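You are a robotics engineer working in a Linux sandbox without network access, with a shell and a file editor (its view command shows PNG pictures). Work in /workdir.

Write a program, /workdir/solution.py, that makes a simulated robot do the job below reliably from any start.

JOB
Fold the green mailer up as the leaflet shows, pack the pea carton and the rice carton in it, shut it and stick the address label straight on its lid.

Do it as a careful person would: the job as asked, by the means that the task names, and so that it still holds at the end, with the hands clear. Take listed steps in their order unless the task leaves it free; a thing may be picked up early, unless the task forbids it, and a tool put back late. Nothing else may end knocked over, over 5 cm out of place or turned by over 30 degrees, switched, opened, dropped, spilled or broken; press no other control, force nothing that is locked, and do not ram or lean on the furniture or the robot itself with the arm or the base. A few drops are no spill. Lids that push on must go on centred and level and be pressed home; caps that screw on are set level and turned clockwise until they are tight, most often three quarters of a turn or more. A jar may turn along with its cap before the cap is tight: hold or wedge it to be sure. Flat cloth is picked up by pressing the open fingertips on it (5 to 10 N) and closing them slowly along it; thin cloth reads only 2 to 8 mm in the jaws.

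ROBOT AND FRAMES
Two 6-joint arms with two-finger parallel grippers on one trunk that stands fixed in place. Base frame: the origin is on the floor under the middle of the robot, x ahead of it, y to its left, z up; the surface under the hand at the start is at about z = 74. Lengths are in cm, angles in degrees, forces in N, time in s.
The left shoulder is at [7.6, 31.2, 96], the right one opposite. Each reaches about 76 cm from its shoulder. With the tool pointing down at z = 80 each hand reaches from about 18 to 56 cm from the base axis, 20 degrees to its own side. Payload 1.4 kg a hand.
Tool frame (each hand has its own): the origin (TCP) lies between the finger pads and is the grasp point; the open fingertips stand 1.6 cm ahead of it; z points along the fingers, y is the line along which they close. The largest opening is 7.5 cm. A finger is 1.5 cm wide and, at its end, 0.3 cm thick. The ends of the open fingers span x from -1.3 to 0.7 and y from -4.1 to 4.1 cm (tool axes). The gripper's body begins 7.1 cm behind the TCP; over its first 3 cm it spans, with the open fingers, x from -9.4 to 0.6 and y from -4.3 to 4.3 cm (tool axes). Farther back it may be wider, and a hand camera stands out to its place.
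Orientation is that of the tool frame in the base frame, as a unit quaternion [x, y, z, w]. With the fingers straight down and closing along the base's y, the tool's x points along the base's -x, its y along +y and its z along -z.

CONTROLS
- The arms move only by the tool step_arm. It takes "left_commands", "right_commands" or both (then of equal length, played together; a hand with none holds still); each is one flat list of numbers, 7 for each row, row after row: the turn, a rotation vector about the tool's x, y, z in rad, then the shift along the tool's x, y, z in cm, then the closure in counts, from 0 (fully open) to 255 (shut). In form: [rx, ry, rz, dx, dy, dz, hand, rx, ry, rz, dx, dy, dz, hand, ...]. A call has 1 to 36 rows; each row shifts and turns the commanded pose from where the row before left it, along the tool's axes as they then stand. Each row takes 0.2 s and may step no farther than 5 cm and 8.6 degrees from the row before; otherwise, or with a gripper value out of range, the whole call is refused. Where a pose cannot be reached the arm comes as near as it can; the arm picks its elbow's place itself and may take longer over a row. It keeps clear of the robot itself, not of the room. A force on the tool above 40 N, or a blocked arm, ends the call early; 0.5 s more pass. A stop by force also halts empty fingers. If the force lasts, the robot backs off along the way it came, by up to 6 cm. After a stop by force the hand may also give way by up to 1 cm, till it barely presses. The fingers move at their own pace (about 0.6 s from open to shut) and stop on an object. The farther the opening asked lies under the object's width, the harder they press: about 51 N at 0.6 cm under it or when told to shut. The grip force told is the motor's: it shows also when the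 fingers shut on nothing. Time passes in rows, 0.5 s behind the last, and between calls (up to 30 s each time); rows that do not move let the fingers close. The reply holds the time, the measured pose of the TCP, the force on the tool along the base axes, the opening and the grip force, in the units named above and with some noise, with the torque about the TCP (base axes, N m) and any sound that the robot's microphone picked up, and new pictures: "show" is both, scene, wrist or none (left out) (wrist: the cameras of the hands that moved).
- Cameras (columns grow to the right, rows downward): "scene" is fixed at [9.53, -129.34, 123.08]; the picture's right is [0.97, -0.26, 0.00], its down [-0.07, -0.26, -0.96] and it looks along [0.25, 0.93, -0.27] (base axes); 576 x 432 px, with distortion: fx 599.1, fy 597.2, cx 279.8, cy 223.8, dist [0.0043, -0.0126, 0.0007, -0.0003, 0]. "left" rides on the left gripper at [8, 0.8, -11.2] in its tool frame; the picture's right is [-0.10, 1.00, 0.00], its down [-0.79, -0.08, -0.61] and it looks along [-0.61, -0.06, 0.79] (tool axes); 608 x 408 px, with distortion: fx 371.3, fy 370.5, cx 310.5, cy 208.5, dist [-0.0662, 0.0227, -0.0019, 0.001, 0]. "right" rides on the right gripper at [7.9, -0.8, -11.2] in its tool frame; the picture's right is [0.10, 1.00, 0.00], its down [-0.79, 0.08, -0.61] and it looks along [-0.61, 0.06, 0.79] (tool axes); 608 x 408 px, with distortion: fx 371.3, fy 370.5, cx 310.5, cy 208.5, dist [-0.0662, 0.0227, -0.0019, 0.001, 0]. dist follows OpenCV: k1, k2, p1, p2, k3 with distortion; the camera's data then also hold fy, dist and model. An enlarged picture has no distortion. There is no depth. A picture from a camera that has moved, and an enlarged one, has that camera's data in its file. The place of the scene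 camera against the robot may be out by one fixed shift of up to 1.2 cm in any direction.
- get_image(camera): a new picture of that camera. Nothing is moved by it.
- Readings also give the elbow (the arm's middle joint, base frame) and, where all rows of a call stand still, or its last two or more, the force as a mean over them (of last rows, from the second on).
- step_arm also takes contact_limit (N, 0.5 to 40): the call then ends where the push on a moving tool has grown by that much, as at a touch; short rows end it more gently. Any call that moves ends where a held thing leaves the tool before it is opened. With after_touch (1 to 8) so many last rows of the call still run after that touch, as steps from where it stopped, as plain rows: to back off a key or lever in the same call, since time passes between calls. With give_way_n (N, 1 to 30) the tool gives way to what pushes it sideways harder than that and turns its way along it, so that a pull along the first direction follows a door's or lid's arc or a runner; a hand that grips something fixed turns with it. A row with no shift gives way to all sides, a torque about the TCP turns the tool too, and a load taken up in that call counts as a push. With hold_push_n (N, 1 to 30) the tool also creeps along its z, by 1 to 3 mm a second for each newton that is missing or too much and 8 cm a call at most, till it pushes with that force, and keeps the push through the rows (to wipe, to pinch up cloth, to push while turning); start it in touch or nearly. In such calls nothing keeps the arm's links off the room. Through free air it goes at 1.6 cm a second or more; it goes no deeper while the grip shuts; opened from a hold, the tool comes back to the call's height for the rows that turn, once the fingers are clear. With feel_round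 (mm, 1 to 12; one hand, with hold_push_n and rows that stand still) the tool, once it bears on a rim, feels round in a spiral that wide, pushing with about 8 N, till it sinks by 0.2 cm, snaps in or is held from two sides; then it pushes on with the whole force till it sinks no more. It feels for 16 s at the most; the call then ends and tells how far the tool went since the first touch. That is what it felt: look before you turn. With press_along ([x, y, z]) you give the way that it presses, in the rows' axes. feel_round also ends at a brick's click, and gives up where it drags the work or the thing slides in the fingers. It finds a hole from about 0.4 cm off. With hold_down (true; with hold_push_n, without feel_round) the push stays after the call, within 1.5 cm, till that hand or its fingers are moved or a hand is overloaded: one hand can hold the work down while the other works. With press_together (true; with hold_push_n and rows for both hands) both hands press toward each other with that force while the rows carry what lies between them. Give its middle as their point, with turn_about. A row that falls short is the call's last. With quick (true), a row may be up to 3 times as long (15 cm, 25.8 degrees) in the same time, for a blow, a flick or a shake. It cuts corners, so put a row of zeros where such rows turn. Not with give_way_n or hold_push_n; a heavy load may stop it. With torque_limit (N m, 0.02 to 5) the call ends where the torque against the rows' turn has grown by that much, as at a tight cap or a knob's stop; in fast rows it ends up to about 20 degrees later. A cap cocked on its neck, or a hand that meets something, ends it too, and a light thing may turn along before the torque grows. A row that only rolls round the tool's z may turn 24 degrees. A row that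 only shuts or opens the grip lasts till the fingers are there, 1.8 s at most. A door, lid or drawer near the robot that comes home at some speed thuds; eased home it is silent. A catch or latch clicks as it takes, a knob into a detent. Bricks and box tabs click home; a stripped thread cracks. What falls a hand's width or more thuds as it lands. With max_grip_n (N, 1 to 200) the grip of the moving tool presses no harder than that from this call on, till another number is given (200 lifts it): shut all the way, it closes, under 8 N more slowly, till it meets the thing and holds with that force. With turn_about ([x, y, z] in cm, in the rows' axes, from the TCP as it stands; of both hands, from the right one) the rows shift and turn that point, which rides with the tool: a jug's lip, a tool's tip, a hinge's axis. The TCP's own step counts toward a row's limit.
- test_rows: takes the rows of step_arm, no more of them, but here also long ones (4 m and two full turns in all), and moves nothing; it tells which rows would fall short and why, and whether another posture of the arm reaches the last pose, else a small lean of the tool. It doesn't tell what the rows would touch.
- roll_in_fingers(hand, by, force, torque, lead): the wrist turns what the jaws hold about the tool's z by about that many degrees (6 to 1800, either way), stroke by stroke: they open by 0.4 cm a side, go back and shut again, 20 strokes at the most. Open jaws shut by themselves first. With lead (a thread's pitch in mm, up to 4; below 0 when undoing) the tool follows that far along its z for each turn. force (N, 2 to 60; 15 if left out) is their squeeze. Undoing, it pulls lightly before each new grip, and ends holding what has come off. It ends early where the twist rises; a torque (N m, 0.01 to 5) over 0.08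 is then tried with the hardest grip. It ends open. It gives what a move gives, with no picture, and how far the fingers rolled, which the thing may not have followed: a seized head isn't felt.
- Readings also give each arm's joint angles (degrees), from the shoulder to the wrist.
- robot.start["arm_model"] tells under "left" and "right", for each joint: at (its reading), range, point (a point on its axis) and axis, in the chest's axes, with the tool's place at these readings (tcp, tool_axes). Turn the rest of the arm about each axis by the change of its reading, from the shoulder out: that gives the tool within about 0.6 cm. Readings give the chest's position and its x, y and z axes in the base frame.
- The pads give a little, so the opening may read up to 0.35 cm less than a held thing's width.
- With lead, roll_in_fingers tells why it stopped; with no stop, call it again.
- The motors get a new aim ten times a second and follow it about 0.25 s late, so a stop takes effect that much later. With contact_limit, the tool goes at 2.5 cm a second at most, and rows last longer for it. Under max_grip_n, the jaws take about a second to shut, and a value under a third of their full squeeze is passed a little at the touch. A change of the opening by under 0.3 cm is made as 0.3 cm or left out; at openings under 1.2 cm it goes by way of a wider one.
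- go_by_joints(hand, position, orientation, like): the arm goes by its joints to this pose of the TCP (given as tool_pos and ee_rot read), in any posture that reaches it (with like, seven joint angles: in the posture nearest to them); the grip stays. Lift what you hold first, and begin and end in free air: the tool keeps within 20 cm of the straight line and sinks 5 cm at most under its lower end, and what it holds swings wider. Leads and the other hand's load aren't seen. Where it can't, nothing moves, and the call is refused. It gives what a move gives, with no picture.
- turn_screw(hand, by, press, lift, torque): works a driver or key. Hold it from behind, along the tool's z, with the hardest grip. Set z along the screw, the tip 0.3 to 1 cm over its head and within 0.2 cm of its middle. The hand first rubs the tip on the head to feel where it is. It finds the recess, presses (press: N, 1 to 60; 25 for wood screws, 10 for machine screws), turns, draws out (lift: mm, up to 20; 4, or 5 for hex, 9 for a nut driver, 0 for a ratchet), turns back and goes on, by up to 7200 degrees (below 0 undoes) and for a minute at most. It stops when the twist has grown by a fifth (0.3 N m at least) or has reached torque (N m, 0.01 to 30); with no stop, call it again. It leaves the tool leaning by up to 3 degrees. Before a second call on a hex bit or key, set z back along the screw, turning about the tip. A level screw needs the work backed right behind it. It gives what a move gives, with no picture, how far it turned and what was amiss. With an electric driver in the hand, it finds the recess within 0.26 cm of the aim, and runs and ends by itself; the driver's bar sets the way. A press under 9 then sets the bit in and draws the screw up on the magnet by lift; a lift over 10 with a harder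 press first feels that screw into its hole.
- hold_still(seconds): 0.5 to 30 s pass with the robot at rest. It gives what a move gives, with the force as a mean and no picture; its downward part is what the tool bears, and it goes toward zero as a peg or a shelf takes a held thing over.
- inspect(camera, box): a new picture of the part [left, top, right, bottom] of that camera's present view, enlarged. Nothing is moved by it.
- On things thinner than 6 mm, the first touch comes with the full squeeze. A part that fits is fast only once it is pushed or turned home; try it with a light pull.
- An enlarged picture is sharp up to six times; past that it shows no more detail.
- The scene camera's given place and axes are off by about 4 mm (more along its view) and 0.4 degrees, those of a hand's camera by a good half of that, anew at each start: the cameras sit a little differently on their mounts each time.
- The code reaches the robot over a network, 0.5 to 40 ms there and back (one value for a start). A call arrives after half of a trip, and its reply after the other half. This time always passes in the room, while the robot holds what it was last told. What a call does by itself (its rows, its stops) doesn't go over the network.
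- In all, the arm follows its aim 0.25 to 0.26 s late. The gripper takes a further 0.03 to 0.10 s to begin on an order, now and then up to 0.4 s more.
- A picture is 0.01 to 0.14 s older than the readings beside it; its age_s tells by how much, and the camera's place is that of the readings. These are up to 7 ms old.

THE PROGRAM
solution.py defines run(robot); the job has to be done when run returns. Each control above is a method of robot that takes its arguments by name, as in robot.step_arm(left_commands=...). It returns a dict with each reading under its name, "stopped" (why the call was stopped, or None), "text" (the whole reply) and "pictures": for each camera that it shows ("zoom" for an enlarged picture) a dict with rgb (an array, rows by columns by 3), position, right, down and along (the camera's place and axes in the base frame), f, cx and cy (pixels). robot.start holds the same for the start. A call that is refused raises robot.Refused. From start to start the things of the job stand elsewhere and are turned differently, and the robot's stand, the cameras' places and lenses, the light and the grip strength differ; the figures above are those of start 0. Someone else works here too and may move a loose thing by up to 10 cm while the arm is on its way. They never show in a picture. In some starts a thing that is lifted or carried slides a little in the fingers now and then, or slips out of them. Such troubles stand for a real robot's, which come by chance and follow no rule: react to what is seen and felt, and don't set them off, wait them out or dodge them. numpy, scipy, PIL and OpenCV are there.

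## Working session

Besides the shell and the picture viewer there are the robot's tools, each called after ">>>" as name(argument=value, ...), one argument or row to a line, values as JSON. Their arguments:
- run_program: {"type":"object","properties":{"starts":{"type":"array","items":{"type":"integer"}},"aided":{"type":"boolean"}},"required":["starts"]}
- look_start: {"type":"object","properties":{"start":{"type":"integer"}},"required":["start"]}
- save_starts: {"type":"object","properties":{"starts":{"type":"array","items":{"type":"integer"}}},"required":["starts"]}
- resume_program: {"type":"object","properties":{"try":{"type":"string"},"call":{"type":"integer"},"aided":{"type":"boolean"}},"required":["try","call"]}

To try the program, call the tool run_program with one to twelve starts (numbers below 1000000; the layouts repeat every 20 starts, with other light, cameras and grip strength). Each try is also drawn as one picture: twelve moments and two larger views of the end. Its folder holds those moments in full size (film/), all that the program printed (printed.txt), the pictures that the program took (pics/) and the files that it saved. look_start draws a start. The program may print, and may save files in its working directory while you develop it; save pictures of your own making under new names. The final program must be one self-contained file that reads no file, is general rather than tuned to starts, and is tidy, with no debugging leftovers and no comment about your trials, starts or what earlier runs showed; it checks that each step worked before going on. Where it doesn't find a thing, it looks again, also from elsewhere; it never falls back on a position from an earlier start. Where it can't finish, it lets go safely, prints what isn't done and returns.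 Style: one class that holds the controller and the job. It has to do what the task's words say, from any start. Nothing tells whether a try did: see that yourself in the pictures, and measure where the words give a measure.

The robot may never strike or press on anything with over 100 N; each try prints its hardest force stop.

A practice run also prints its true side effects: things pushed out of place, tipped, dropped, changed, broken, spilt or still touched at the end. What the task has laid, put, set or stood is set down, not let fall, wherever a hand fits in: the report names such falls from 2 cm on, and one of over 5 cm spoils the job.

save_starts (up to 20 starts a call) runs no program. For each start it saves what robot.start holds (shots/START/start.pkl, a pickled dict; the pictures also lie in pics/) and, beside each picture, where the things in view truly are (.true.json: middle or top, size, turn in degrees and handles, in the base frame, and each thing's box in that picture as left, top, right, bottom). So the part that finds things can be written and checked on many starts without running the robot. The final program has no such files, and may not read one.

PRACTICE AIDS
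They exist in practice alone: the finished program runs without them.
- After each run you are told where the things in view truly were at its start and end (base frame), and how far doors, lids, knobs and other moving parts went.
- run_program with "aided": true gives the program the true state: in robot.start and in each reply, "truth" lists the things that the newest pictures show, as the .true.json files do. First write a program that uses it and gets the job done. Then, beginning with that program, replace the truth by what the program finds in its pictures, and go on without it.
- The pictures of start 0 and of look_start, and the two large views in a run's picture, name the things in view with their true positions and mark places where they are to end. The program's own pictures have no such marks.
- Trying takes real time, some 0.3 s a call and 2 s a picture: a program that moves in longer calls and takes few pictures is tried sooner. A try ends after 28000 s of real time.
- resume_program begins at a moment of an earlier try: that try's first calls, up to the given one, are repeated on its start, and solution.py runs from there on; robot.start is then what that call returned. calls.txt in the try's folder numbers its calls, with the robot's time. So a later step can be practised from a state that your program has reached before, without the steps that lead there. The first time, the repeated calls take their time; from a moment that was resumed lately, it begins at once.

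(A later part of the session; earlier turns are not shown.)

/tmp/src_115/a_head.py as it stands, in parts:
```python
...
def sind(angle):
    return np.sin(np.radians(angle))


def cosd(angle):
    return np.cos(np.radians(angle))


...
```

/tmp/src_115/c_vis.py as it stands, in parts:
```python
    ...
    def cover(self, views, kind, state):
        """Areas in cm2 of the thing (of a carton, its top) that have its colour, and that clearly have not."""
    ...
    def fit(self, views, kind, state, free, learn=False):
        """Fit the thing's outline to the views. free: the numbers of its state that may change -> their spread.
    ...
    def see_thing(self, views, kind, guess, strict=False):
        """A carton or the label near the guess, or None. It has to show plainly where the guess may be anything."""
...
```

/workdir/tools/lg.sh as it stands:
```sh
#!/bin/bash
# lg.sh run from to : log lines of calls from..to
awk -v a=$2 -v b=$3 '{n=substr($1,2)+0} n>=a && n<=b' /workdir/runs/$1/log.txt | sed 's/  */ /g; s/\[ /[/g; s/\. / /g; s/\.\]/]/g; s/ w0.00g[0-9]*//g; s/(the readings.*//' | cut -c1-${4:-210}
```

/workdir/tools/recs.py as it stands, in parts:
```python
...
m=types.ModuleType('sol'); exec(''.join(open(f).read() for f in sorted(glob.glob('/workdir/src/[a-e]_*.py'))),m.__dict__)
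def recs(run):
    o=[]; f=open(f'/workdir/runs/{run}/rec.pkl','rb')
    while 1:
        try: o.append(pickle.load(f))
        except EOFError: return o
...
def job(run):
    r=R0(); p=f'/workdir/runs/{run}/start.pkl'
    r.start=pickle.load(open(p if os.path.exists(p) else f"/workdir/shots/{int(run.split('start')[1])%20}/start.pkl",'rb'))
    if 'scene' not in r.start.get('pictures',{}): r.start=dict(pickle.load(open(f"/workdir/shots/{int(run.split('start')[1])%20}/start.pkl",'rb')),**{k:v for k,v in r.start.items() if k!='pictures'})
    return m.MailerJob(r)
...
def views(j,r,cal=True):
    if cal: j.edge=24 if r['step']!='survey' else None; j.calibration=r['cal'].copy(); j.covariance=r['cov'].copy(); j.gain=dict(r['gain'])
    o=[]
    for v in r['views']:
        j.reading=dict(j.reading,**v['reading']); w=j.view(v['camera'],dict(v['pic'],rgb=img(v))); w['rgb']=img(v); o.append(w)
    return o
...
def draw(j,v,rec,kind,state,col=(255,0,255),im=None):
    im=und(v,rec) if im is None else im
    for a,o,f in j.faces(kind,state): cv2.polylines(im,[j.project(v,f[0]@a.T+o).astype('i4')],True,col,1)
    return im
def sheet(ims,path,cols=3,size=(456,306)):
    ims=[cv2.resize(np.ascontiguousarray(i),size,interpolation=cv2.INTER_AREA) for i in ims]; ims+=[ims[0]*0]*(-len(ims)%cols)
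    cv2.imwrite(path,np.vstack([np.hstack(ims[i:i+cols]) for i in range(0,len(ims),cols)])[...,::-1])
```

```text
truly, at the start (base frame, cm): green mailer middle [37.7, -6.8, 74.1], turned -95.0 degrees; pea carton middle [41.6, 26.0, 76.3], turned -85.0 degrees; green mailer inside top [38.1, -6.9, 74.3], turned -95.0 degrees; rice carton middle [52.6, 26.4, 76.3], turned -92.0 degrees; address label middle [39.0, -48.0, 82.4], turned -83.0 degrees; green mailer left front ear middle [30.3, 6.7, 74.1], turned to -0.0 degrees (shut 90.0, open 0.0); green mailer left wall top middle [39.2, 9.1, 74.1], turned to 0.0 degrees (shut 90.0, open 0.0); green mailer left outer wall middle [38.9, 6.1, 74.1], turned to 0.0 degrees (shut 90.0, open 0.0); green mailer left inner wall middle [39.5, 12.0, 74.1], turned to 0.0 degrees (shut 90.0, open 0.0); green mailer right front ear middle [27.9, -18.6, 74.1], turned to -0.0 degrees (shut 90.0, open 0.0); green mailer front wall middle [29.0, -6.0, 74.1], turned to 0.0 degrees (shut 90.0, open 0.0); green mailer right outer wall middle [36.5, -19.8, 74.1], turned to 0.0 degrees (shut 90.0, open 0.0); green mailer left back ear middle [47.6, 5.0, 74.1], turned to 0.0 degrees (shut 90.0, open 0.0); green mailer right wall top middle [36.2, -22.7, 74.1], turned to 0.0 degrees (shut 90.0, open 0.0); green mailer right inner wall middle [35.9, -25.7, 74.1], turned to 0.0 degrees (shut 90.0, open 0.0); green mailer right back ear middle [45.1, -20.3, 74.1], turned to 0.0 degrees (shut 90.0, open 0.0)
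truly, at the end (base frame, cm): green mailer middle [43.0, -4.1, 74.1], turned -89.0 degrees; address label middle [43.7, -6.2, 79.5], turned -91.0 degrees; green mailer left wall top middle [42.8, 5.9, 79.5], turned to 89.9 degrees (shut 90.0, open 0.0); green mailer right wall top middle [43.1, -14.1, 79.5], turned to 89.6 degrees (shut 90.0, open 0.0); green mailer left outer wall middle [42.8, 6.3, 76.8], turned to 89.5 degrees (shut 90.0, open 0.0); green mailer left lid wing middle [42.8, 5.1, 77.3], turned to 90.0 degrees (shut 90.0, open 0.0); green mailer right outer wall middle [43.1, -14.4, 76.8], turned to 89.5 degrees (shut 90.0, open 0.0); green mailer left inner wall middle [42.8, 5.6, 76.8], turned to 89.3 degrees (shut 90.0, open 0.0); green mailer right lid wing middle [43.0, -13.2, 77.3], turned to 91.5 degrees (shut 90.0, open 0.0); green mailer right inner wall middle [43.1, -13.7, 76.9], turned to 89.6 degrees (shut 90.0, open 0.0); parcel goods board middle [47.1, 26.2, 75.9], turned -88.0 degrees; green mailer lid middle [43.0, -4.1, 79.2], turned to 91.1 degrees (shut 90.0, open 0.0); green mailer front wall middle [36.8, -4.2, 76.8], turned to 89.3 degrees (shut 90.0, open 0.0); green mailer tuck flap middle [37.1, -4.1, 76.7], turned to 88.4 degrees (shut 90.0, open 0.0); green mailer back wall middle [49.1, -4.0, 76.8], turned to 91.1 degrees (shut 90.0, open 0.0); label feeder middle [42.7, -47.6, 78.6], turned -83.0 degrees
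truly, parts that move: green mailer left front ear turns from 90 (shut) to 0 (open) degrees: -0 at the start, -24.2 to 146.8 on the way, 89.5 at the end; green mailer left wall top turns from 90 (shut) to 0 (open) degrees: 0 at the start, -0.2 to 99.4 on the way, 89.9 at the end; green mailer left outer wall turns from 90 (shut) to 0 (open) degrees: 0 at the start, 0 to 90.5 on the way, 89.5 at the end; green mailer left inner wall turns from 90 (shut) to 0 (open) degrees: 0 at the start, -0.7 to 103.7 on the way, 89.3 at the end; green mailer right front ear turns from 90 (shut) to 0 (open) degrees: -0 at the start, -24.2 to 145.9 on the way, 89.5 at the end; green mailer front wall turns from 90 (shut) to 0 (open) degrees: 0 at the start, 0 to 144.8 on the way, 89.3 at the end; green mailer right outer wall turns from 90 (shut) to 0 (open) degrees: 0 at the start, 0 to 90.5 on the way, 89.5 at the end; green mailer left back ear turns from 90 (shut) to 0 (open) degrees: 0 at the start, -37 to 152.7 on the way, 89.5 at the end

start 156: the program ran to its end; ended at 823 s after 377 calls; force stops 0; side effects: none; picture: runs/115_start156/film.png
truly, at the start (base frame, cm): green mailer middle [42.4, -5.4, 74.1], turned -112.0 degrees; pea carton middle [46.8, 26.4, 76.3], turned -91.0 degrees; green mailer inside top [42.8, -5.5, 74.3], turned -112.0 degrees; rice carton middle [57.8, 25.7, 76.3], turned -98.0 degrees; address label middle [42.6, -47.6, 82.4], turned -83.0 degrees; green mailer left front ear middle [39.2, 9.7, 74.1], turned to -0.0 degrees (shut 90.0, open 0.0); green mailer front wall middle [34.3, -2.0, 74.1], turned to 0.0 degrees (shut 90.0, open 0.0); green mailer right front ear middle [29.6, -13.8, 74.1], turned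 to -0.0 degrees (shut 90.0, open 0.0); green mailer left outer wall middle [47.4, 6.7, 74.1], turned to 0.0 degrees (shut 90.0, open 0.0); green mailer left wall top middle [48.5, 9.4, 74.1], turned to 0.0 degrees (shut 90.0, open 0.0); green mailer left inner wall middle [49.6, 12.1, 74.1], turned to 0.0 degrees (shut 90.0, open 0.0); green mailer right outer wall middle [37.5, -17.4, 74.1], turned to 0.0 degrees (shut 90.0, open 0.0); green mailer right wall top middle [36.4, -20.2, 74.1], turned to 0.0 degrees (shut 90.0, open 0.0); green mailer right inner wall middle [35.3, -22.9, 74.1], turned to 0.0 degrees (shut 90.0, open 0.0); green mailer left back ear middle [55.3, 3.1, 74.1], turned to 0.0 degrees (shut 90.0, open 0.0); parcel goods board middle [52.3, 26.1, 75.9], turned -94.0 degrees
truly, at the end (base frame, cm): green mailer middle [41.5, -3.7, 74.1], turned -89.0 degrees; address label middle [42.4, -5.5, 79.4], turned -91.0 degrees; green mailer right wall top middle [41.6, -13.8, 79.5], turned to 90.2 degrees (shut 90.0, open 0.0); green mailer left wall top middle [41.3, 6.3, 79.5], turned to 81.7 degrees (shut 90.0, open 0.0); green mailer right outer wall middle [41.6, -14.1, 76.8], turned to 89.5 degrees (shut 90.0, open 0.0); green mailer right lid wing middle [41.5, -12.9, 77.3], turned to 91.7 degrees (shut 90.0, open 0.0); green mailer right inner wall middle [41.6, -13.4, 76.8], turned to 89.0 degrees (shut 90.0, open 0.0); green mailer left outer wall middle [41.3, 6.6, 76.8], turned to 89.5 degrees (shut 90.0, open 0.0); green mailer left lid wing middle [41.3, 5.5, 77.3], turned to 90.0 degrees (shut 90.0, open 0.0); green mailer left inner wall middle [41.3, 5.9, 76.9], turned to 97.4 degrees (shut 90.0, open 0.0); green mailer lid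 middle [41.5, -3.7, 79.2], turned to 91.2 degrees (shut 90.0, open 0.0); green mailer front wall middle [35.3, -3.8, 76.8], turned to 89.3 degrees (shut 90.0, open 0.0); green mailer tuck flap middle [35.6, -3.8, 76.7], turned to 88.3 degrees (shut 90.0, open 0.0); green mailer back wall middle [47.6, -3.6, 76.8], turned to 91.0 degrees (shut 90.0, open 0.0); parcel goods board middle [52.3, 26.1, 75.9], turned -94.0 degrees; label feeder middle [46.3, -47.2, 78.6], turned -83.0 degrees
truly, parts that move: green mailer left front ear turns from 90 (shut) to 0 (open) degrees: -0 at the start, -31.3 to 146.2 on the way, 89.5 at the end; green mailer front wall turns from 90 (shut) to 0 (open) degrees: 0 at the start, 0 to 147.5 on the way, 89.3 at the end; green mailer right front ear turns from 90 (shut) to 0 (open) degrees: -0 at the start, -31.3 to 146.4 on the way, 89.5 at the end; green mailer left outer wall turns from 90 (shut) to 0 (open) degrees: 0 at the start, -0.1 to 90.5 on the way, 89.5 at the end; green mailer left wall top turns from 90 (shut) to 0 (open) degrees: 0 at the start, -0.3 to 99.2 on the way, 81.7 at the end; green mailer left inner wall turns from 90 (shut) to 0 (open) degrees: 0 at the start, -4.2 to 106.2 on the way, 97.4 at the end; green mailer right outer wall turns from 90 (shut) to 0 (open) degrees: 0 at the start, 0 to 90.5 on the way, 89.5 at the end; green mailer right wall top turns from 90 (shut) to 0 (open) degrees: 0 at the start, -0.2 to 99.3 on the way, 90.2 at the end

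start 157: the program ran to its end; ended at 912 s after 438 calls; force stops 1, the hardest at 40 N; side effects: none; picture: runs/115_start157/film.png
truly, at the start (base frame, cm): green mailer middle [38.5, -10.5, 74.1], turned -77.0 degrees; pea carton middle [37.9, 25.3, 76.3], turned -81.0 degrees; green mailer inside top [38.9, -10.4, 74.3], turned -77.0 degrees; rice carton middle [48.9, 26.4, 76.3], turned -88.0 degrees; address label middle [38.2, -43.4, 82.4], turned -81.0 degrees; green mailer front wall middle [29.9, -12.4, 74.1], turned to 0.0 degrees (shut 90.0, open 0.0); green mailer right front ear middle [32.9, -24.8, 74.1], turned to -0.0 degrees (shut 90.0, open 0.0); green mailer left front ear middle [27.2, 0.0, 74.1], turned to -0.0 degrees (shut 90.0, open 0.0); green mailer left inner wall middle [34.2, 8.0, 74.1], turned to 0.0 degrees (shut 90.0, open 0.0); green mailer right outer wall middle [41.4, -23.1, 74.1], turned to 0.0 degrees (shut 90.0, open 0.0); green mailer left wall top middle [34.9, 5.1, 74.1], turned to 0.0 degrees (shut 90.0, open 0.0); green mailer left outer wall middle [35.6, 2.2, 74.1], turned to 0.0 degrees (shut 90.0, open 0.0); green mailer right wall top middle [42.1, -26.0, 74.1], turned to 0.0 degrees (shut 90.0, open 0.0); green mailer back wall middle [47.1, -8.5, 74.1], turned to -0.0 degrees (shut 90.0, open 0.0); green mailer right inner wall middle [42.7, -28.9, 74.1], turned to 0.0 degrees (shut 90.0, open 0.0); green mailer right back ear middle [49.8, -20.9, 74.1], turned to 0.0 degrees (shut 90.0, open 0.0)
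truly, at the end (base frame, cm): green mailer middle [41.8, -2.7, 74.1], turned -91.0 degrees; address label middle [38.2, -43.4, 82.4], turned -81.0 degrees; green mailer left wall top middle [41.9, 7.3, 79.5], turned to 88.6 degrees (shut 90.0, open 0.0); green mailer right wall top middle [41.7, -12.7, 79.4], turned to 90.6 degrees (shut 90.0, open 0.0); green mailer left outer wall middle [41.9, 7.7, 76.8], turned to 89.5 degrees (shut 90.0, open 0.0); green mailer left lid wing middle [41.8, 6.5, 77.3], turned to 89.8 degrees (shut 90.0, open 0.0); green mailer right outer wall middle [41.7, -13.0, 76.8], turned to 89.5 degrees (shut 90.0, open 0.0); green mailer left inner wall middle [41.9, 7.0, 76.9], turned to 90.6 degrees (shut 90.0, open 0.0); green mailer right lid wing middle [41.6, -11.7, 77.3], turned to 95.1 degrees (shut 90.0, open 0.0); green mailer right inner wall middle [41.7, -12.3, 76.8], turned to 88.6 degrees (shut 90.0, open 0.0); parcel goods board middle [43.4, 25.8, 75.9], turned -84.0 degrees; green mailer lid middle [41.8, -2.7, 79.2], turned to 90.9 degrees (shut 90.0, open 0.0); green mailer front wall middle [35.6, -2.6, 76.8], turned to 89.1 degrees (shut 90.0, open 0.0); green mailer tuck flap middle [35.9, -2.6, 76.7], turned to 88.6 degrees (shut 90.0, open 0.0); label feeder middle [41.8, -42.8, 78.6], turned -81.0 degrees; green mailer back wall middle [47.9, -2.7, 76.8], turned to 91.3 degrees (shut 90.0, open 0.0)
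truly, parts that move: green mailer front wall turns from 90 (shut) to 0 (open) degrees: 0 at the start, 0 to 145.4 on the way, 89.1 at the end; green mailer right front ear turns from 90 (shut) to 0 (open) degrees: -0 at the start, -25.7 to 149.8 on the way, 89.5 at the end; green mailer left front ear turns from 90 (shut) to 0 (open) degrees: -0 at the start, -25.7 to 144.2 on the way, 89.5 at the end; green mailer left inner wall turns from 90 (shut) to 0 (open) degrees: 0 at the start, -2.2 to 110 on the way, 90.6 at the end; green mailer right outer wall turns from 90 (shut) to 0 (open) degrees: 0 at the start, 0 to 90.5 on the way, 89.5 at the end; green mailer left wall top turns from 90 (shut) to 0 (open) degrees: 0 at the start, -0.2 to 98.9 on the way, 88.6 at the end; green mailer left outer wall turns from 90 (shut) to 0 (open) degrees: 0 at the start, 0 to 90.5 on the way, 89.5 at the end; green mailer right wall top turns from 90 (shut) to 0 (open) degrees: 0 at the start, -0.7 to 99.3 on the way, 90.6 at the end
FAILED pack p 0 237
FAILED shut_lid 0 340
FAILED stick_label 0 415
FAILED stick_label 1 422
FAILED stick_label 2 429
FAILED stick_label 3 436
Not finished: the label is not stuck on (the step failed each time); the steps after that are not done.

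start 159: the program ran to its end; ended at 1157 s after 542 calls; force stops 2, the hardest at 40 N; side effects: none; picture: runs/115_start159/film.png
truly, at the start (base frame, cm): green mailer middle [38.3, 8.2, 74.1], turned -87.0 degrees; pea carton middle [39.3, 53.1, 76.3], turned -167.0 degrees; green mailer inside top [38.7, 8.2, 74.3], turned -87.0 degrees; rice carton middle [41.1, 42.3, 76.3], turned -174.0 degrees; address label middle [36.8, -31.3, 82.4], turned -93.0 degrees; green mailer right front ear middle [30.4, -5.0, 74.1], turned to -0.0 degrees (shut 90.0, open 0.0); green mailer left front ear middle [28.9, 20.3, 74.1], turned to -0.0 degrees (shut 90.0, open 0.0); green mailer left inner wall middle [37.2, 27.1, 74.1], turned to 0.0 degrees (shut 90.0, open 0.0); green mailer left wall top middle [37.4, 24.1, 74.1], turned to 0.0 degrees (shut 90.0, open 0.0); green mailer left outer wall middle [37.5, 21.2, 74.1], turned to 0.0 degrees (shut 90.0, open 0.0); green mailer front wall middle [29.5, 7.7, 74.1], turned to 0.0 degrees (shut 90.0, open 0.0); green mailer right outer wall middle [39.1, -4.8, 74.1], turned to 0.0 degrees (shut 90.0, open 0.0); green mailer right wall top middle [39.2, -7.8, 74.1], turned to 0.0 degrees (shut 90.0, open 0.0); green mailer right inner wall middle [39.4, -10.7, 74.1], turned to 0.0 degrees (shut 90.0, open 0.0); green mailer left back ear middle [46.2, 21.4, 74.1], turned to 0.0 degrees (shut 90.0, open 0.0); green mailer right back ear middle [47.7, -4.0, 74.1], turned to 0.0 degrees (shut 90.0, open 0.0)
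truly, at the end (base frame, cm): green mailer middle [40.8, 0.8, 74.1], turned -121.0 degrees; pea carton middle [39.2, -2.2, 75.7], turned 148.0 degrees; green mailer inside top [41.1, 0.6, 74.3], turned -121.0 degrees; rice carton middle [42.9, 4.5, 75.7], turned 149.0 degrees; address label middle [36.8, -31.3, 82.4], turned -93.0 degrees; green mailer right lid wing middle [40.2, -9.7, 85.9], turned to 87.2 degrees (shut 90.0, open 0.0); green mailer right wall top middle [35.5, -7.7, 79.5], turned to 82.5 degrees (shut 90.0, open 0.0); green mailer tuck flap middle [45.4, -2.0, 91.4], turned to 95.3 degrees (shut 90.0, open 0.0); green mailer left lid wing middle [49.8, 6.0, 85.9], turned to 91.2 degrees (shut 90.0, open 0.0); green mailer left wall top middle [46.0, 9.4, 79.5], turned to 89.7 degrees (shut 90.0, open 0.0); green mailer right outer wall middle [35.4, -8.0, 76.8], turned to 89.5 degrees (shut 90.0, open 0.0); green mailer right inner wall middle [35.7, -7.4, 76.9], turned to 96.6 degrees (shut 90.0, open 0.0); green mailer left front ear middle [43.0, 11.2, 76.7], turned to 89.5 degrees (shut 90.0, open 0.0); green mailer lid middle [46.7, -2.8, 85.4], turned to -8.9 degrees (shut 90.0, open 0.0); green mailer left outer wall middle [46.2, 9.7, 76.8], turned to 89.5 degrees (shut 90.0, open 0.0); green mailer left inner wall middle [45.8, 9.1, 76.9], turned to 89.6 degrees (shut 90.0, open 0.0)
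truly, parts that move: green mailer right front ear turns from 90 (shut) to 0 (open) degrees: -0 at the start, -21.1 to 146.5 on the way, 89.5 at the end; green mailer left front ear turns from 90 (shut) to 0 (open) degrees: -0 at the start, -21.1 to 148.1 on the way, 89.5 at the end; green mailer left inner wall turns from 90 (shut) to 0 (open) degrees: 0 at the start, -1.4 to 109.6 on the way, 89.6 at the end; green mailer left wall top turns from 90 (shut) to 0 (open) degrees: 0 at the start, -0.5 to 98.9 on the way, 89.7 at the end; green mailer left outer wall turns from 90 (shut) to 0 (open) degrees: 0 at the start, 0 to 91.3 on the way, 89.5 at the end; green mailer front wall turns from 90 (shut) to 0 (open) degrees: 0 at the start, 0 to 143.7 on the way, 89.7 at the end; green mailer right outer wall turns from 90 (shut) to 0 (open) degrees: 0 at the start, 0 to 90.5 on the way, 89.5 at the end; green mailer right wall top turns from 90 (shut) to 0 (open) degrees: 0 at the start, -0.2 to 98.9 on the way, 82.5 at the end
FAILED place_blank 0 48
FAILED fold_side l 0 219
FAILED fold_side l 1 240
FAILED fold_side l 2 265
FAILED shut_lid 0 437
FAILED shut_lid 1 462
FAILED shut_lid 2 513
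FAILED shut_lid 3 540
Not finished: the lid is not shut (the step failed each time); the steps after that are not done.
```

```bash
cd /workdir; tools/lg.sh 115_start147 364 382 220; head -3 runs/115_start147/tests.txt | cut -c1-160; tools/lg.sh 115_start157 406 424 220;  head -3 runs/115_start157/tests.txt | cut -c1-160; tools/lg.sh 115_start148 335 375 200
```

```text
[366] LOOK True err 0.12 -0.04 -0.2 lid=94 tf=84 b=0 || true fw=89 bw=91 lid=91 tf=88 lbe=90 lfe=90 lw=90 lt=89 li=90 lG=91 rbe=90? rfe=90? rw=90 rt=85 ri=94 rG=91 | 41.2 -3.6 2
[366] DONE shut_lid fw=89 bw=91 lid=91 tf=88 lbe=90 lfe=90 lw=90 lt=89 li=90 lG=91 rbe=90? rfe=90? rw=90 rt=85 ri=94 rG=91 | 41.2 -3.6 2
[366] STEP 15 stick_label 0 t 781.2 real 1704
[367] stick_label L[-3.8 -24.9 17 ] d[0.2 0.1 -0 ] F[3 0 0] w7.52g0 a0 R[-3 -25.9 19.2] d[-0 0.1 0.2] F[-4 0 -2] w7.52g0 a0 
[368] look_down_at R[-4.3 -7.8 28.3] d[0.2 -0 0.4] F[0 1 -2] w7.52g0 a0 
[369] THING label err [-0.08 -0.23 0.08] -0.3 true [36.1, -44.1, 82.4] -85.0 0 {}
[371] peel_label R[-5.5 -2.3 2.2] d[-0.2 -0.1 0.2] F[0 0 1] w4.00g0 a0 
[372] THING label None [36.1, -44.1, 82.4]
[373] peel_label R[-5.3 -2.3 10.1] d[-0 -0.1 0.1] F[1 -2 -3] w4.00g0 a1 
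[373] FAILED stick_label fw=89 bw=91 lid=91 tf=88 lbe=90? lfe=90? lw=90 lt=89 li=90 lG=91 rbe=90? rfe=90? rw=90? rt=85 ri=94? rG=91 | 41.2 -3.6 2
[373] STEP 15 stick_label 1 t 792.0 real 1724
[374] stick_label L[-3.8 -25 17 ] d[0.2 0 -0 ] F[2 2 1] w7.52g0 a0 R[-2.7 -25.9 19.2] d[0.3 0.1 0.2] F[-6 -1 -2] w7.52g0 a0 
[375] look_down_at R[-4.3 -8 28.1] d[0.2 -0.2 0.2] F[0 0 -1] w7.52g0 a0 
[376] THING label err [-0.04 -0.22 0.08] -0.3 true [36.1, -44.1, 82.4] -85.0 0 {}
[378] peel_label R[-5.4 -3.3 2.2] d[-0.1 -0 0.2] F[0 -1 1] w3.92g0 a0 
[379] THING label None [36.1, -44.1, 82.4]
[380] peel_label R[-5.3 -3.3 10.2] d[0 -0 0.2] F[1 -1 -2] w3.92g0 a1 
[380] FAILED stick_label fw=89 bw=91 lid=91 tf=88 lbe=90? lfe=90? lw=90 lt=89 li=90 lG=91 rbe=90? rfe=90? rw=90? rt=85 ri=94? rG=91 | 41.2 -3.6 2
[380] STEP 15 stick_label 2 t 803.8 real 1743
[381] stick_label L[-3.8 -25 17 ] d[0.2 0 -0 ] F[3 1 0] w7.52g0 a0 R[-2.9 -26 19.2] d[0.1 0 0.2] F[-4 0 -1] w7.52g0 a0 
[382] look_down_at R[-4.5 -7.9 28.3] d[-0 -0.1 0.4] F[0 1 -1] w7.52g0 a1 
TEST every row is in reach
TEST every row is in reach
TEST every row is in reach
[408] LOOK True err -0.04 -0.19 0.1 lid=92 tf=86 b=0 || true fw=89 bw=91 lid=91 tf=89 lbe=90 lfe=90 lw=90 lt=89 li=91 lG=90 rbe=90? rfe=90? rw=90 rt=91 ri=89 rG=95 | 41.8 -2.7 -1
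[408] DONE shut_lid fw=89 bw=91 lid=91 tf=89 lbe=90 lfe=90 lw=90 lt=89 li=91 lG=90 rbe=90? rfe=90? rw=90 rt=91 ri=89 rG=95 | 41.8 -2.7 -1
[408] STEP 15 stick_label 0 t 860.2 real 1891
[409] stick_label L[-4 -24.9 17 ] d[0 0.1 0 ] F[3 1 1] w7.49g0 a0 R[-2.8 -26 19 ] d[0.2 -0 -0 ] F[-1 1 -1] w7.45g0 a0 
[410] look_down_at R[-2.1 -3.5 27.9] d[0.2 0.4 -0 ] F[-3 -4 -4] w7.45g0 a1 
[411] THING label err [-0.35 -0.21 0.07] 0.0 true [38.2, -43.4, 82.4] -81.0 0 {}
[413] peel_label R[-5.3 -2.2 1.9] d[-0 -0 -0.1] F[0 0 2] w3.95g0 a0 
[414] THING label None [38.2, -43.4, 82.4]
[415] peel_label R[-5.1 -2.3 9.8] d[0.2 -0.1 -0.2] F[0 0 -2] w3.95g0 a0 
[415] FAILED stick_label fw=89 bw=91 lid=91 tf=89 lbe=90? lfe=90? lw=90 lt=89 li=91 lG=90 rbe=90? rfe=90? rw=90? rt=91 ri=89 rG=95 | 41.8 -2.7 -1
[415] STEP 15 stick_label 1 t 870.9 real 1908
[416] stick_label L[-4 -24.9 17 ] d[0 0.1 0 ] F[2 2 0] w7.49g0 a0 R[-2.6 -26 18.9] d[0.4 0 -0.1] F[-4 0 -2] w7.45g0 a1 
[417] look_down_at R[-2.1 -3.6 27.8] d[0.2 0.3 -0.1] F[-2 -3 -2] w7.45g0 a0 
[418] THING label err [-0.23 -0.21 0.06] 0.1 true [38.2, -43.4, 82.4] -81.0 0 {}
[420] peel_label R[-5.3 -3.2 1.8] d[-0 0.1 -0.2] F[0 1 2] w3.97g0 a1 
[421] THING label None [38.2, -43.4, 82.4]
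[422] peel_label R[-5.2 -3.4 9.9] d[0.1 -0.1 -0.1] F[0 2 -2] w3.97g0 a0 
[422] FAILED stick_label fw=89 bw=91 lid=91 tf=89 lbe=90? lfe=90? lw=90 lt=89 li=91 lG=90 rbe=90? rfe=90? rw=90? rt=91 ri=89 rG=95 | 41.8 -2.7 -1
[422] STEP 15 stick_label 2 t 882.4 real 1924
[423] stick_label L[-4 -24.9 17 ] d[0 0.1 0 ] F[2 0 1] w7.49g0 a0 R[-2.7 -25.8 19 ] d[0.3 0.2 0 ] F[-1 -2 0] w7.28g0 a1 
[424] look_down_at R[-2.3 -3.7 27.7] d[-0.1 0.2 -0.2] F[-1 -4 -2] w7.28g0 a0 
TEST every row is in reach
TEST every row is in reach
TEST every row is in reach
[339] LOOK True err 0.04 -0.16 -0.7 lid=106 tf=90 b=0 || true fw=89 bw=91 lid=91 tf=88 lbe=90 lfe=90 lw=90 lt=90 li=90 lG=92 rbe=90? rfe=90? rw=90 rt=90 ri=89 rG=93 | 40.8 0.4 0
[339] DONE shut_lid fw=89 bw=91 lid=91 tf=88 lbe=90 lfe=90 lw=90 lt=90 li=90 lG=92 rbe=90? rfe=90? rw=90 rt=90 ri=89 rG=93 | 40.8 0.4 0
[339] STEP 15 stick_label 0 t 731.2 real 1566
[340] stick_label L[-3.8 -24.9 17.2] d[0.2 0.1 0.2] F[4 1 1] w7.51g0 a0 R[-2.6 -26 19.1] d[0.4 0 0.1] F[0 0 1] w7.51g0 a1 
[341] look_down_at R[-4.5 0.2 27.9] d[0 0.2 0 ] F[0 0 0] w7.51g0 a7 
[342] THING label err [-0.24 -0.05 0.05] -0.3 true [29.2, -31.1, 82.4] -91.0 0 {}
[347] peel_label R[-3.3 -7.5 2 ] d[-0 0 0] F[0 1 4] w3.92g0 a0 
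[348] THING label err [-0.23 -0.2 0.08] -0.5 true [29.2, -31.1, 82.4] -91.0 0 {}
[349] peel_label R[-0.9 -2.2 0.6] d[-0 0 -0.3] F[-2 1 1] w0.67g0 a0 >> addr[29.3, -31.1, 83.2]-91.0/0
[350] peel_label R[-0.8 -2 0.8] d[0.1 0.2 0.2] F[1 0 3] a1 
[351] peel_label R[-0.9 -2 2.6] d[-0.1 -0 -0 ] F[0 -1 -1] a0 >> addr[29.5, -31.4, 84.4]-96.0/18
[352] peel_label R[-1.7 -2.1 8.7] d[0.1 -0.1 -0.1] F[1 1 -3] a1 >> addr[27.4, -31.5, 88.5]-91.0/52
[353] stick_label L[1.1 -12 25.1] d[0.1 -0 0.1] F[-7 -3 -4] w7.51g0 a0 R[-2.2 -4.1 13.6] d[0.2 0.1 -0 ] F[-1 -1 4] a0 >> addr[40.5, -2.2, 85.1]-89.0/47
[355] THING label err [0.21 -0.12 0.41] -7.3 true [40.6, -2.2, 85.2] -90.0 46 {'pitch': np.float64(45.8), 'roll': np.float64(-9.1), 'bend': np.float64(-2.3)}
[355] doubt {'x': np.float64(0.21), 'y': np.float64(0.16), 'z': np.float64(0.19), 'yaw': np.float64(1.24), 'pitch': np.float64(1.42), 'roll': np.float64(1.14), 'bend': np.float64(4.57)} 89
[355] THING label err [0.27 -0.13 0.4 ] -7.4 true [40.6, -2.2, 85.2] -90.0 46 {'pitch': np.float64(46.8), 'roll': np.float64(-9.1), 'bend': np.float64(-5.5)}
[355] doubt {'x': np.float64(0.21), 'y': np.float64(0.16), 'z': np.float64(0.19), 'yaw': np.float64(1.26), 'pitch': np.float64(1.4), 'roll': np.float64(1.15), 'bend': np.float64(4.58)} 91
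[355] THING label err [0.38 -0.14 0.39] -7.3 true [40.6, -2.2, 85.2] -90.0 46 {'pitch': np.float64(48.2), 'roll': np.float64(-9.1), 'bend': np.float64(-10.2)}
[355] doubt {'x': np.float64(0.2), 'y': np.float64(0.16), 'z': np.float64(0.2), 'yaw': np.float64(1.3), 'pitch': np.float64(1.35), 'roll': np.float64(1.21), 'bend': np.float64(4.57)} 92
[356] stick_label L[2.8 -8 14.9] d[-0.2 0 -0.1] F[0 0 1] a0 R[-1.8 -3.6 7.7] d[0.7 0.4 1.6] F[1 -3 19] a2 >> addr[41.5, -0.9, 81.1]-84.0/16
[358] stick_label L[0.6 -1.3 7.4] d[-0 0.1 -0.2] F[1 1 -3] a1 
[359] stick_label.press L[1 2.3 7.7] d[0.2 0.3 0.1] F[-3 -2 0] a1 
[360] stick_label.press L[1.2 2.1 6.4] d[0.4 0.1 0.8] F[-1 -1 15] a1 
[362] stick_label R[-4.1 -25 16.7] d[-0.1 -0 -0.3] F[0 -1 0] w7.51g0 a1 >> addr[40.9, -0.9, 79.8]-81.0/4
[363] stick_label L[1.5 2.1 7.3] d[0 0.1 -0.2] F[-1 0 -2] a1 
[365] stick_label L[0.1 5.4 7.4] d[-0.1 0 -0.2] F[1 -1 -3] a1 
[366] stick_label L[-2.9 -1.3 7.6] d[0.1 0.1 -0 ] F[0 1 -3] a0 
[367] stick_label L[-2.7 -1.2 12.5] d[0.2 0.1 -0 ] F[0 -1 -3] a0 
[368] park.both L[-3 -19 19] d[0 -0 0] F[4 1 0] w7.51g0 a0 R[-3 -18.9 19 ] d[-0 0.1 -0 ] F[-4 -3 -1] w7.51g0 a0 
[371] LOOK True err 0.31 0.29 0.4 lid=109 b=0 || true fw=89 bw=91 lid=91 tf=88 lbe=90? lfe=90? lw=90 lt=89 li=90 lG=92 rbe=90? rfe=90? rw=90 rt=90 ri=90 rG=93 | 40.8 0.4 0
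[373] THING label err [0.06 -0.13 0.2 ] -0.5 true [40.9, -0.9, 79.4] -81.0 2 {}
[373] DONE stick_label fw=89 bw=91 lid=91 tf=88 lbe=90? lfe=90? lw=90 lt=89 li=90 lG=92 rbe=90? rfe=90? rw=90 rt=90 ri=90 rG=93 | 40.8 0.4 0
[373] END 808.1
```

```bash
cd /workdir; sed -n 306,320p src/c_vis.py; grep -n "def cover" -A22 src/c_vis.py; grep -n "def colours" -A32 src/c_vis.py; cat > /tmp/g.py <<'E'
import sys,json,glob; sys.path.insert(0,'/workdir/tools')
from recs import *
ims=[]
for run in sorted(glob.glob('/workdir/runs/11[25]_start*')):
    run=run.split('/')[-1]; j=job(run); k=0
    for r in recs(run):
        if r['what']=='thing' and r['kind']=='label' and r['step'].startswith('stick') and not r['a'] and len(r['views'])==1 and k<1:
            k+=1; vs=views(j,r); j.mailer=dict(x=42,y=0,yaw=0,z=0.15)
            st,d,ag=j.fit(vs,'label',r['guess'],dict(x=3,y=3,yaw=15,z=0.1)); t=r['T']['address label']
            print(run,r['n'],{k:round(float(v),2) for k,v in d.items()},ag,j.cover(vs,'label',st),np.round([st['x']+1.55*m.cosd(st['yaw'])-t['centre'][0],st['y']+1.55*m.sind(st['yaw'])-t['centre'][1],st['yaw']-t['yaw']-90],2), j.see_thing(vs,'label',r['guess']) is not None)
            if run[-3:] in ('147','157','150'): ims.append(draw(j,vs[0],r['views'][0],'label',st))
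sheet(ims,'/tmp/a.jpg')
E
python3 /tmp/g.py
```

```text
    def see_thing(self, views, kind, guess, strict=False):
        """A carton or the label near the guess, or None. It has to show plainly where the guess may be anything."""
        for view in views if kind == 'pea' else ():
            # Glare pales the wood, so the limit is set halfway between the carton and what lies round it.
            mask = self.silhouette(view, self.faces(kind, guess))
            ring = cv2.dilate(mask, np.ones((41, 41))) > mask
            if mask.any() and ring.any():
                middle = (np.median(view['warmth'][mask > 0]) + np.median(view['warmth'][ring])) / 2
                view.update(pale=np.clip(middle, 0.1, 0.155), maps={})
        state, doubt, agreeing = self.fit(views, kind, guess, dict(x=3, y=3, yaw=15, z=0.1))
        coloured, missing = self.cover(views, kind, state)
        plain = agreeing >= 28 and coloured > 20 and missing < 0.25 * coloured
        likely = agreeing >= 18 and coloured > 15 and missing < 0.8 * coloured
        return state if max(doubt['x'], doubt['y']) < 0.5 and (plain if strict else likely) else None

129:    def cover(self, views, kind, state):
130-        """Areas in cm2 of the thing (of a carton, its top) that have its colour, and that clearly have not."""
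131-        faces, areas = self.faces(kind, state)[:1 if kind in ('pea', 'rice') else None], np.zeros(2)
132-        middle = vec(self.mailer['x'], self.mailer['y'], TABLE) if kind == 'mailer' else faces[0][1]
133-        for view in views:
134-            evidence = self.colours(view, kind)[1][self.silhouette(view, faces) > 0]
135-            scale = np.linalg.norm(middle - view['place']) / view['lens'][0, 0]
136-            areas += scale ** 2 * vec((evidence > 0).sum(), (evidence < 0).sum())
137-        return areas
138-
139-    def locate(self, views, state, span, swing):
140-        """Try the mailer at all places within span and all turns within swing; give the best."""
141-        faces, centre = self.faces('mailer', state), vec(state['x'], state['y'], 0)
142-        points = np.vstack([(0.8 * flat[1] + 0.2 * flat[0].mean(0)) @ axes.T + origin for axes, origin, flat in faces])
143-        points = points[::1 + len(points) // 160] - centre
144-        steps = np.arange(-span, span + 0.1, 1.5)
145-        shifts = np.array([(x, y, 0) for x in steps for y in steps])
146-        best = []
147-        for angle in np.arange(-swing, swing + 0.1, 6):
148-            tried = (points @ rz(angle).T + centre)[None] + shifts[:, None]
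149-            score = -0.003 * np.linalg.norm(shifts, axis=1)
150-            for view in views:
151-                score += self.sample(self.colours(view, 'mailer')[1], self.project(view, tried)).mean(1)
72:    def colours(view, kind):
73-        """Maps of a view: above 0 on the thing's colour; and 1 on it, -1 beside it, 0 where it may be hidden."""
74-        if kind not in view['maps']:
75-            warmth, light, greenness = view['warmth'], view['light'], view['greenness']
76-            if kind == 'mailer':
77-                inside = np.minimum(greenness - 0.04, -2 * view['blueness'] - 0.04)
78-            elif kind == 'rice':
79-                inside = np.minimum(warmth - 0.35, greenness + 0.14)
80-            elif kind == 'pea':
81-                inside = np.min([view['pale'] - warmth, warmth, (light - 0.8) / 4, 0.05 - greenness], axis=0)
82-            else:
83-                inside = np.minimum(0.09 - warmth, (light - 1.1) / 6)
84-            if kind != 'mailer':
85-                inside = cv2.morphologyEx(cv2.medianBlur(inside, 3), cv2.MORPH_CLOSE, np.ones((13, 13), np.uint8))
86-            clear = (warmth > view['pale'] + 0.01) | (light > 0.95) | (kind == 'label')
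87-            if kind != 'mailer':
88-                clear |= greenness > 0.1
89-            view['maps'][kind] = inside, np.where(inside > 0, 1, -1.0 * (clear & ~view['hidden'])).astype(np.float32)
90-        return view['maps'][kind]
91-
92-    @staticmethod
93-    def project(view, points, error=np.zeros(6)):
94-        """Pixels of points, for the camera shifted and turned about its pivot by error."""
95-        turned = spin(error[3:])
96-        place = view['pivot'] + error[:3] + turned @ (view['place'] - view['pivot'])
97-        seen = (points - place) @ (turned @ view['axes'] @ view['lens'].T)
98-        return np.clip(seen[..., :2] / np.maximum(seen[..., 2:], 1e-3), -3000, 3000)
99-
100-    @staticmethod
101-    def sample(image, pixels, outside=0.0):
102-        pixels = pixels.astype(np.float32)
103-        return cv2.remap(image, pixels[..., 0], pixels[..., 1], cv2.INTER_LINEAR,
104-                         borderMode=cv2.BORDER_CONSTANT, borderValue=outside)
112_start121 366 {'x': 0.3, 'y': 0.25, 'yaw': 1.2, 'z': 0.09} 40 [54.48  6.03] [-0.18 -0.25  0.03] True
112_start123 347 {'x': 0.3, 'y': 0.24, 'yaw': 1.16, 'z': 0.09} 41 [56.03  3.5 ] [-0.4  -0.27 -0.62] True
112_start125 327 {'x': 0.25, 'y': 0.25, 'yaw': 0.98, 'z': 0.09} 47 [57.36  2.88] [-0.42 -0.03  0.55] True
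112_start128 345 {'x': 0.25, 'y': 0.53, 'yaw': 1.18, 'z': 0.1} 28 [59.69  4.23] [-0.06 -0.14  0.08] False
112_start129 322 {'x': 0.38, 'y': 0.25, 'yaw': 1.37, 'z': 0.09} 35 [48.38  6.93] [-0.01 -0.24  0.21] True
112_start132 333 {'x': 0.27, 'y': 0.23, 'yaw': 0.99, 'z': 0.09} 46 [56.93  2.6 ] [-0.23 -0.23 -0.4 ] True
112_start133 347 {'x': 0.28, 'y': 0.27, 'yaw': 1.01, 'z': 0.09} 44 [55.08  3.65] [-0.32  0.04 -0.29] True
112_start134 323 {'x': 0.29, 'y': 0.3, 'yaw': 1.06, 'z': 0.09} 42 [52.51  7.07] [-0.59  0.44  0.09] True
112_start138 364 {'x': 0.27, 'y': 0.28, 'yaw': 0.94, 'z': 0.09} 46 [56.18  4.17] [-0.22 -0.1   0.45] True
112_start139 350 {'x': 0.25, 'y': 0.26, 'yaw': 0.92, 'z': 0.09} 47 [58.41  2.09] [-0.12 -0.08  0.15] True
115_start140 379 {'x': 0.3, 'y': 0.26, 'yaw': 1.02, 'z': 0.09} 42 [48.83 10.25] [0.11 0.01 0.2 ] True
115_start142 403 {'x': 0.34, 'y': 0.21, 'yaw': 1.11, 'z': 0.09} 40 [59.28  1.19] [-0.18 -0.28  0.6 ] True
115_start144 365 {'x': 0.29, 'y': 0.26, 'yaw': 0.9, 'z': 0.09} 48 [55.99  3.1 ] [-0.25 -0.43 -0.13] True
115_start146 357 {'x': 0.25, 'y': 0.27, 'yaw': 0.99, 'z': 0.09} 45 [58.    2.47] [-0.53 -0.17 -0.51] True
115_start147 372 {'x': 0.38, 'y': 0.28, 'yaw': 1.96, 'z': 0.09} 23 [24.43 36.44] [ 0.07 -0.17  0.7 ] False
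115_start148 348 {'x': 0.29, 'y': 0.31, 'yaw': 1.04, 'z': 0.09} 38 [53.46  1.66] [-0.23 -0.2  -0.51] True
115_start150 356 {'x': 0.26, 'y': 0.24, 'yaw': 0.95, 'z': 0.09} 48 [53.56  6.33] [-0.17 -0.11  0.17] True
115_start151 348 {'x': 0.3, 'y': 0.25, 'yaw': 0.9, 'z': 0.09} 49 [55.8   3.07] [-0.37 -0.19  0.66] True
115_start155 337 {'x': 0.3, 'y': 0.24, 'yaw': 0.96, 'z': 0.09} 46 [56.8   4.21] [-0.21 -0.05  0.21] True
115_start156 352 {'x': 0.31, 'y': 0.24, 'yaw': 1.05, 'z': 0.09} 44 [58.17  2.3 ] [-0.26 -0.33 -0.41] True
115_start157 414 {'x': 0.39, 'y': 0.26, 'yaw': 1.94, 'z': 0.09} 23 [28.01 31.79] [-0.27 -0.37  0.16] False
```

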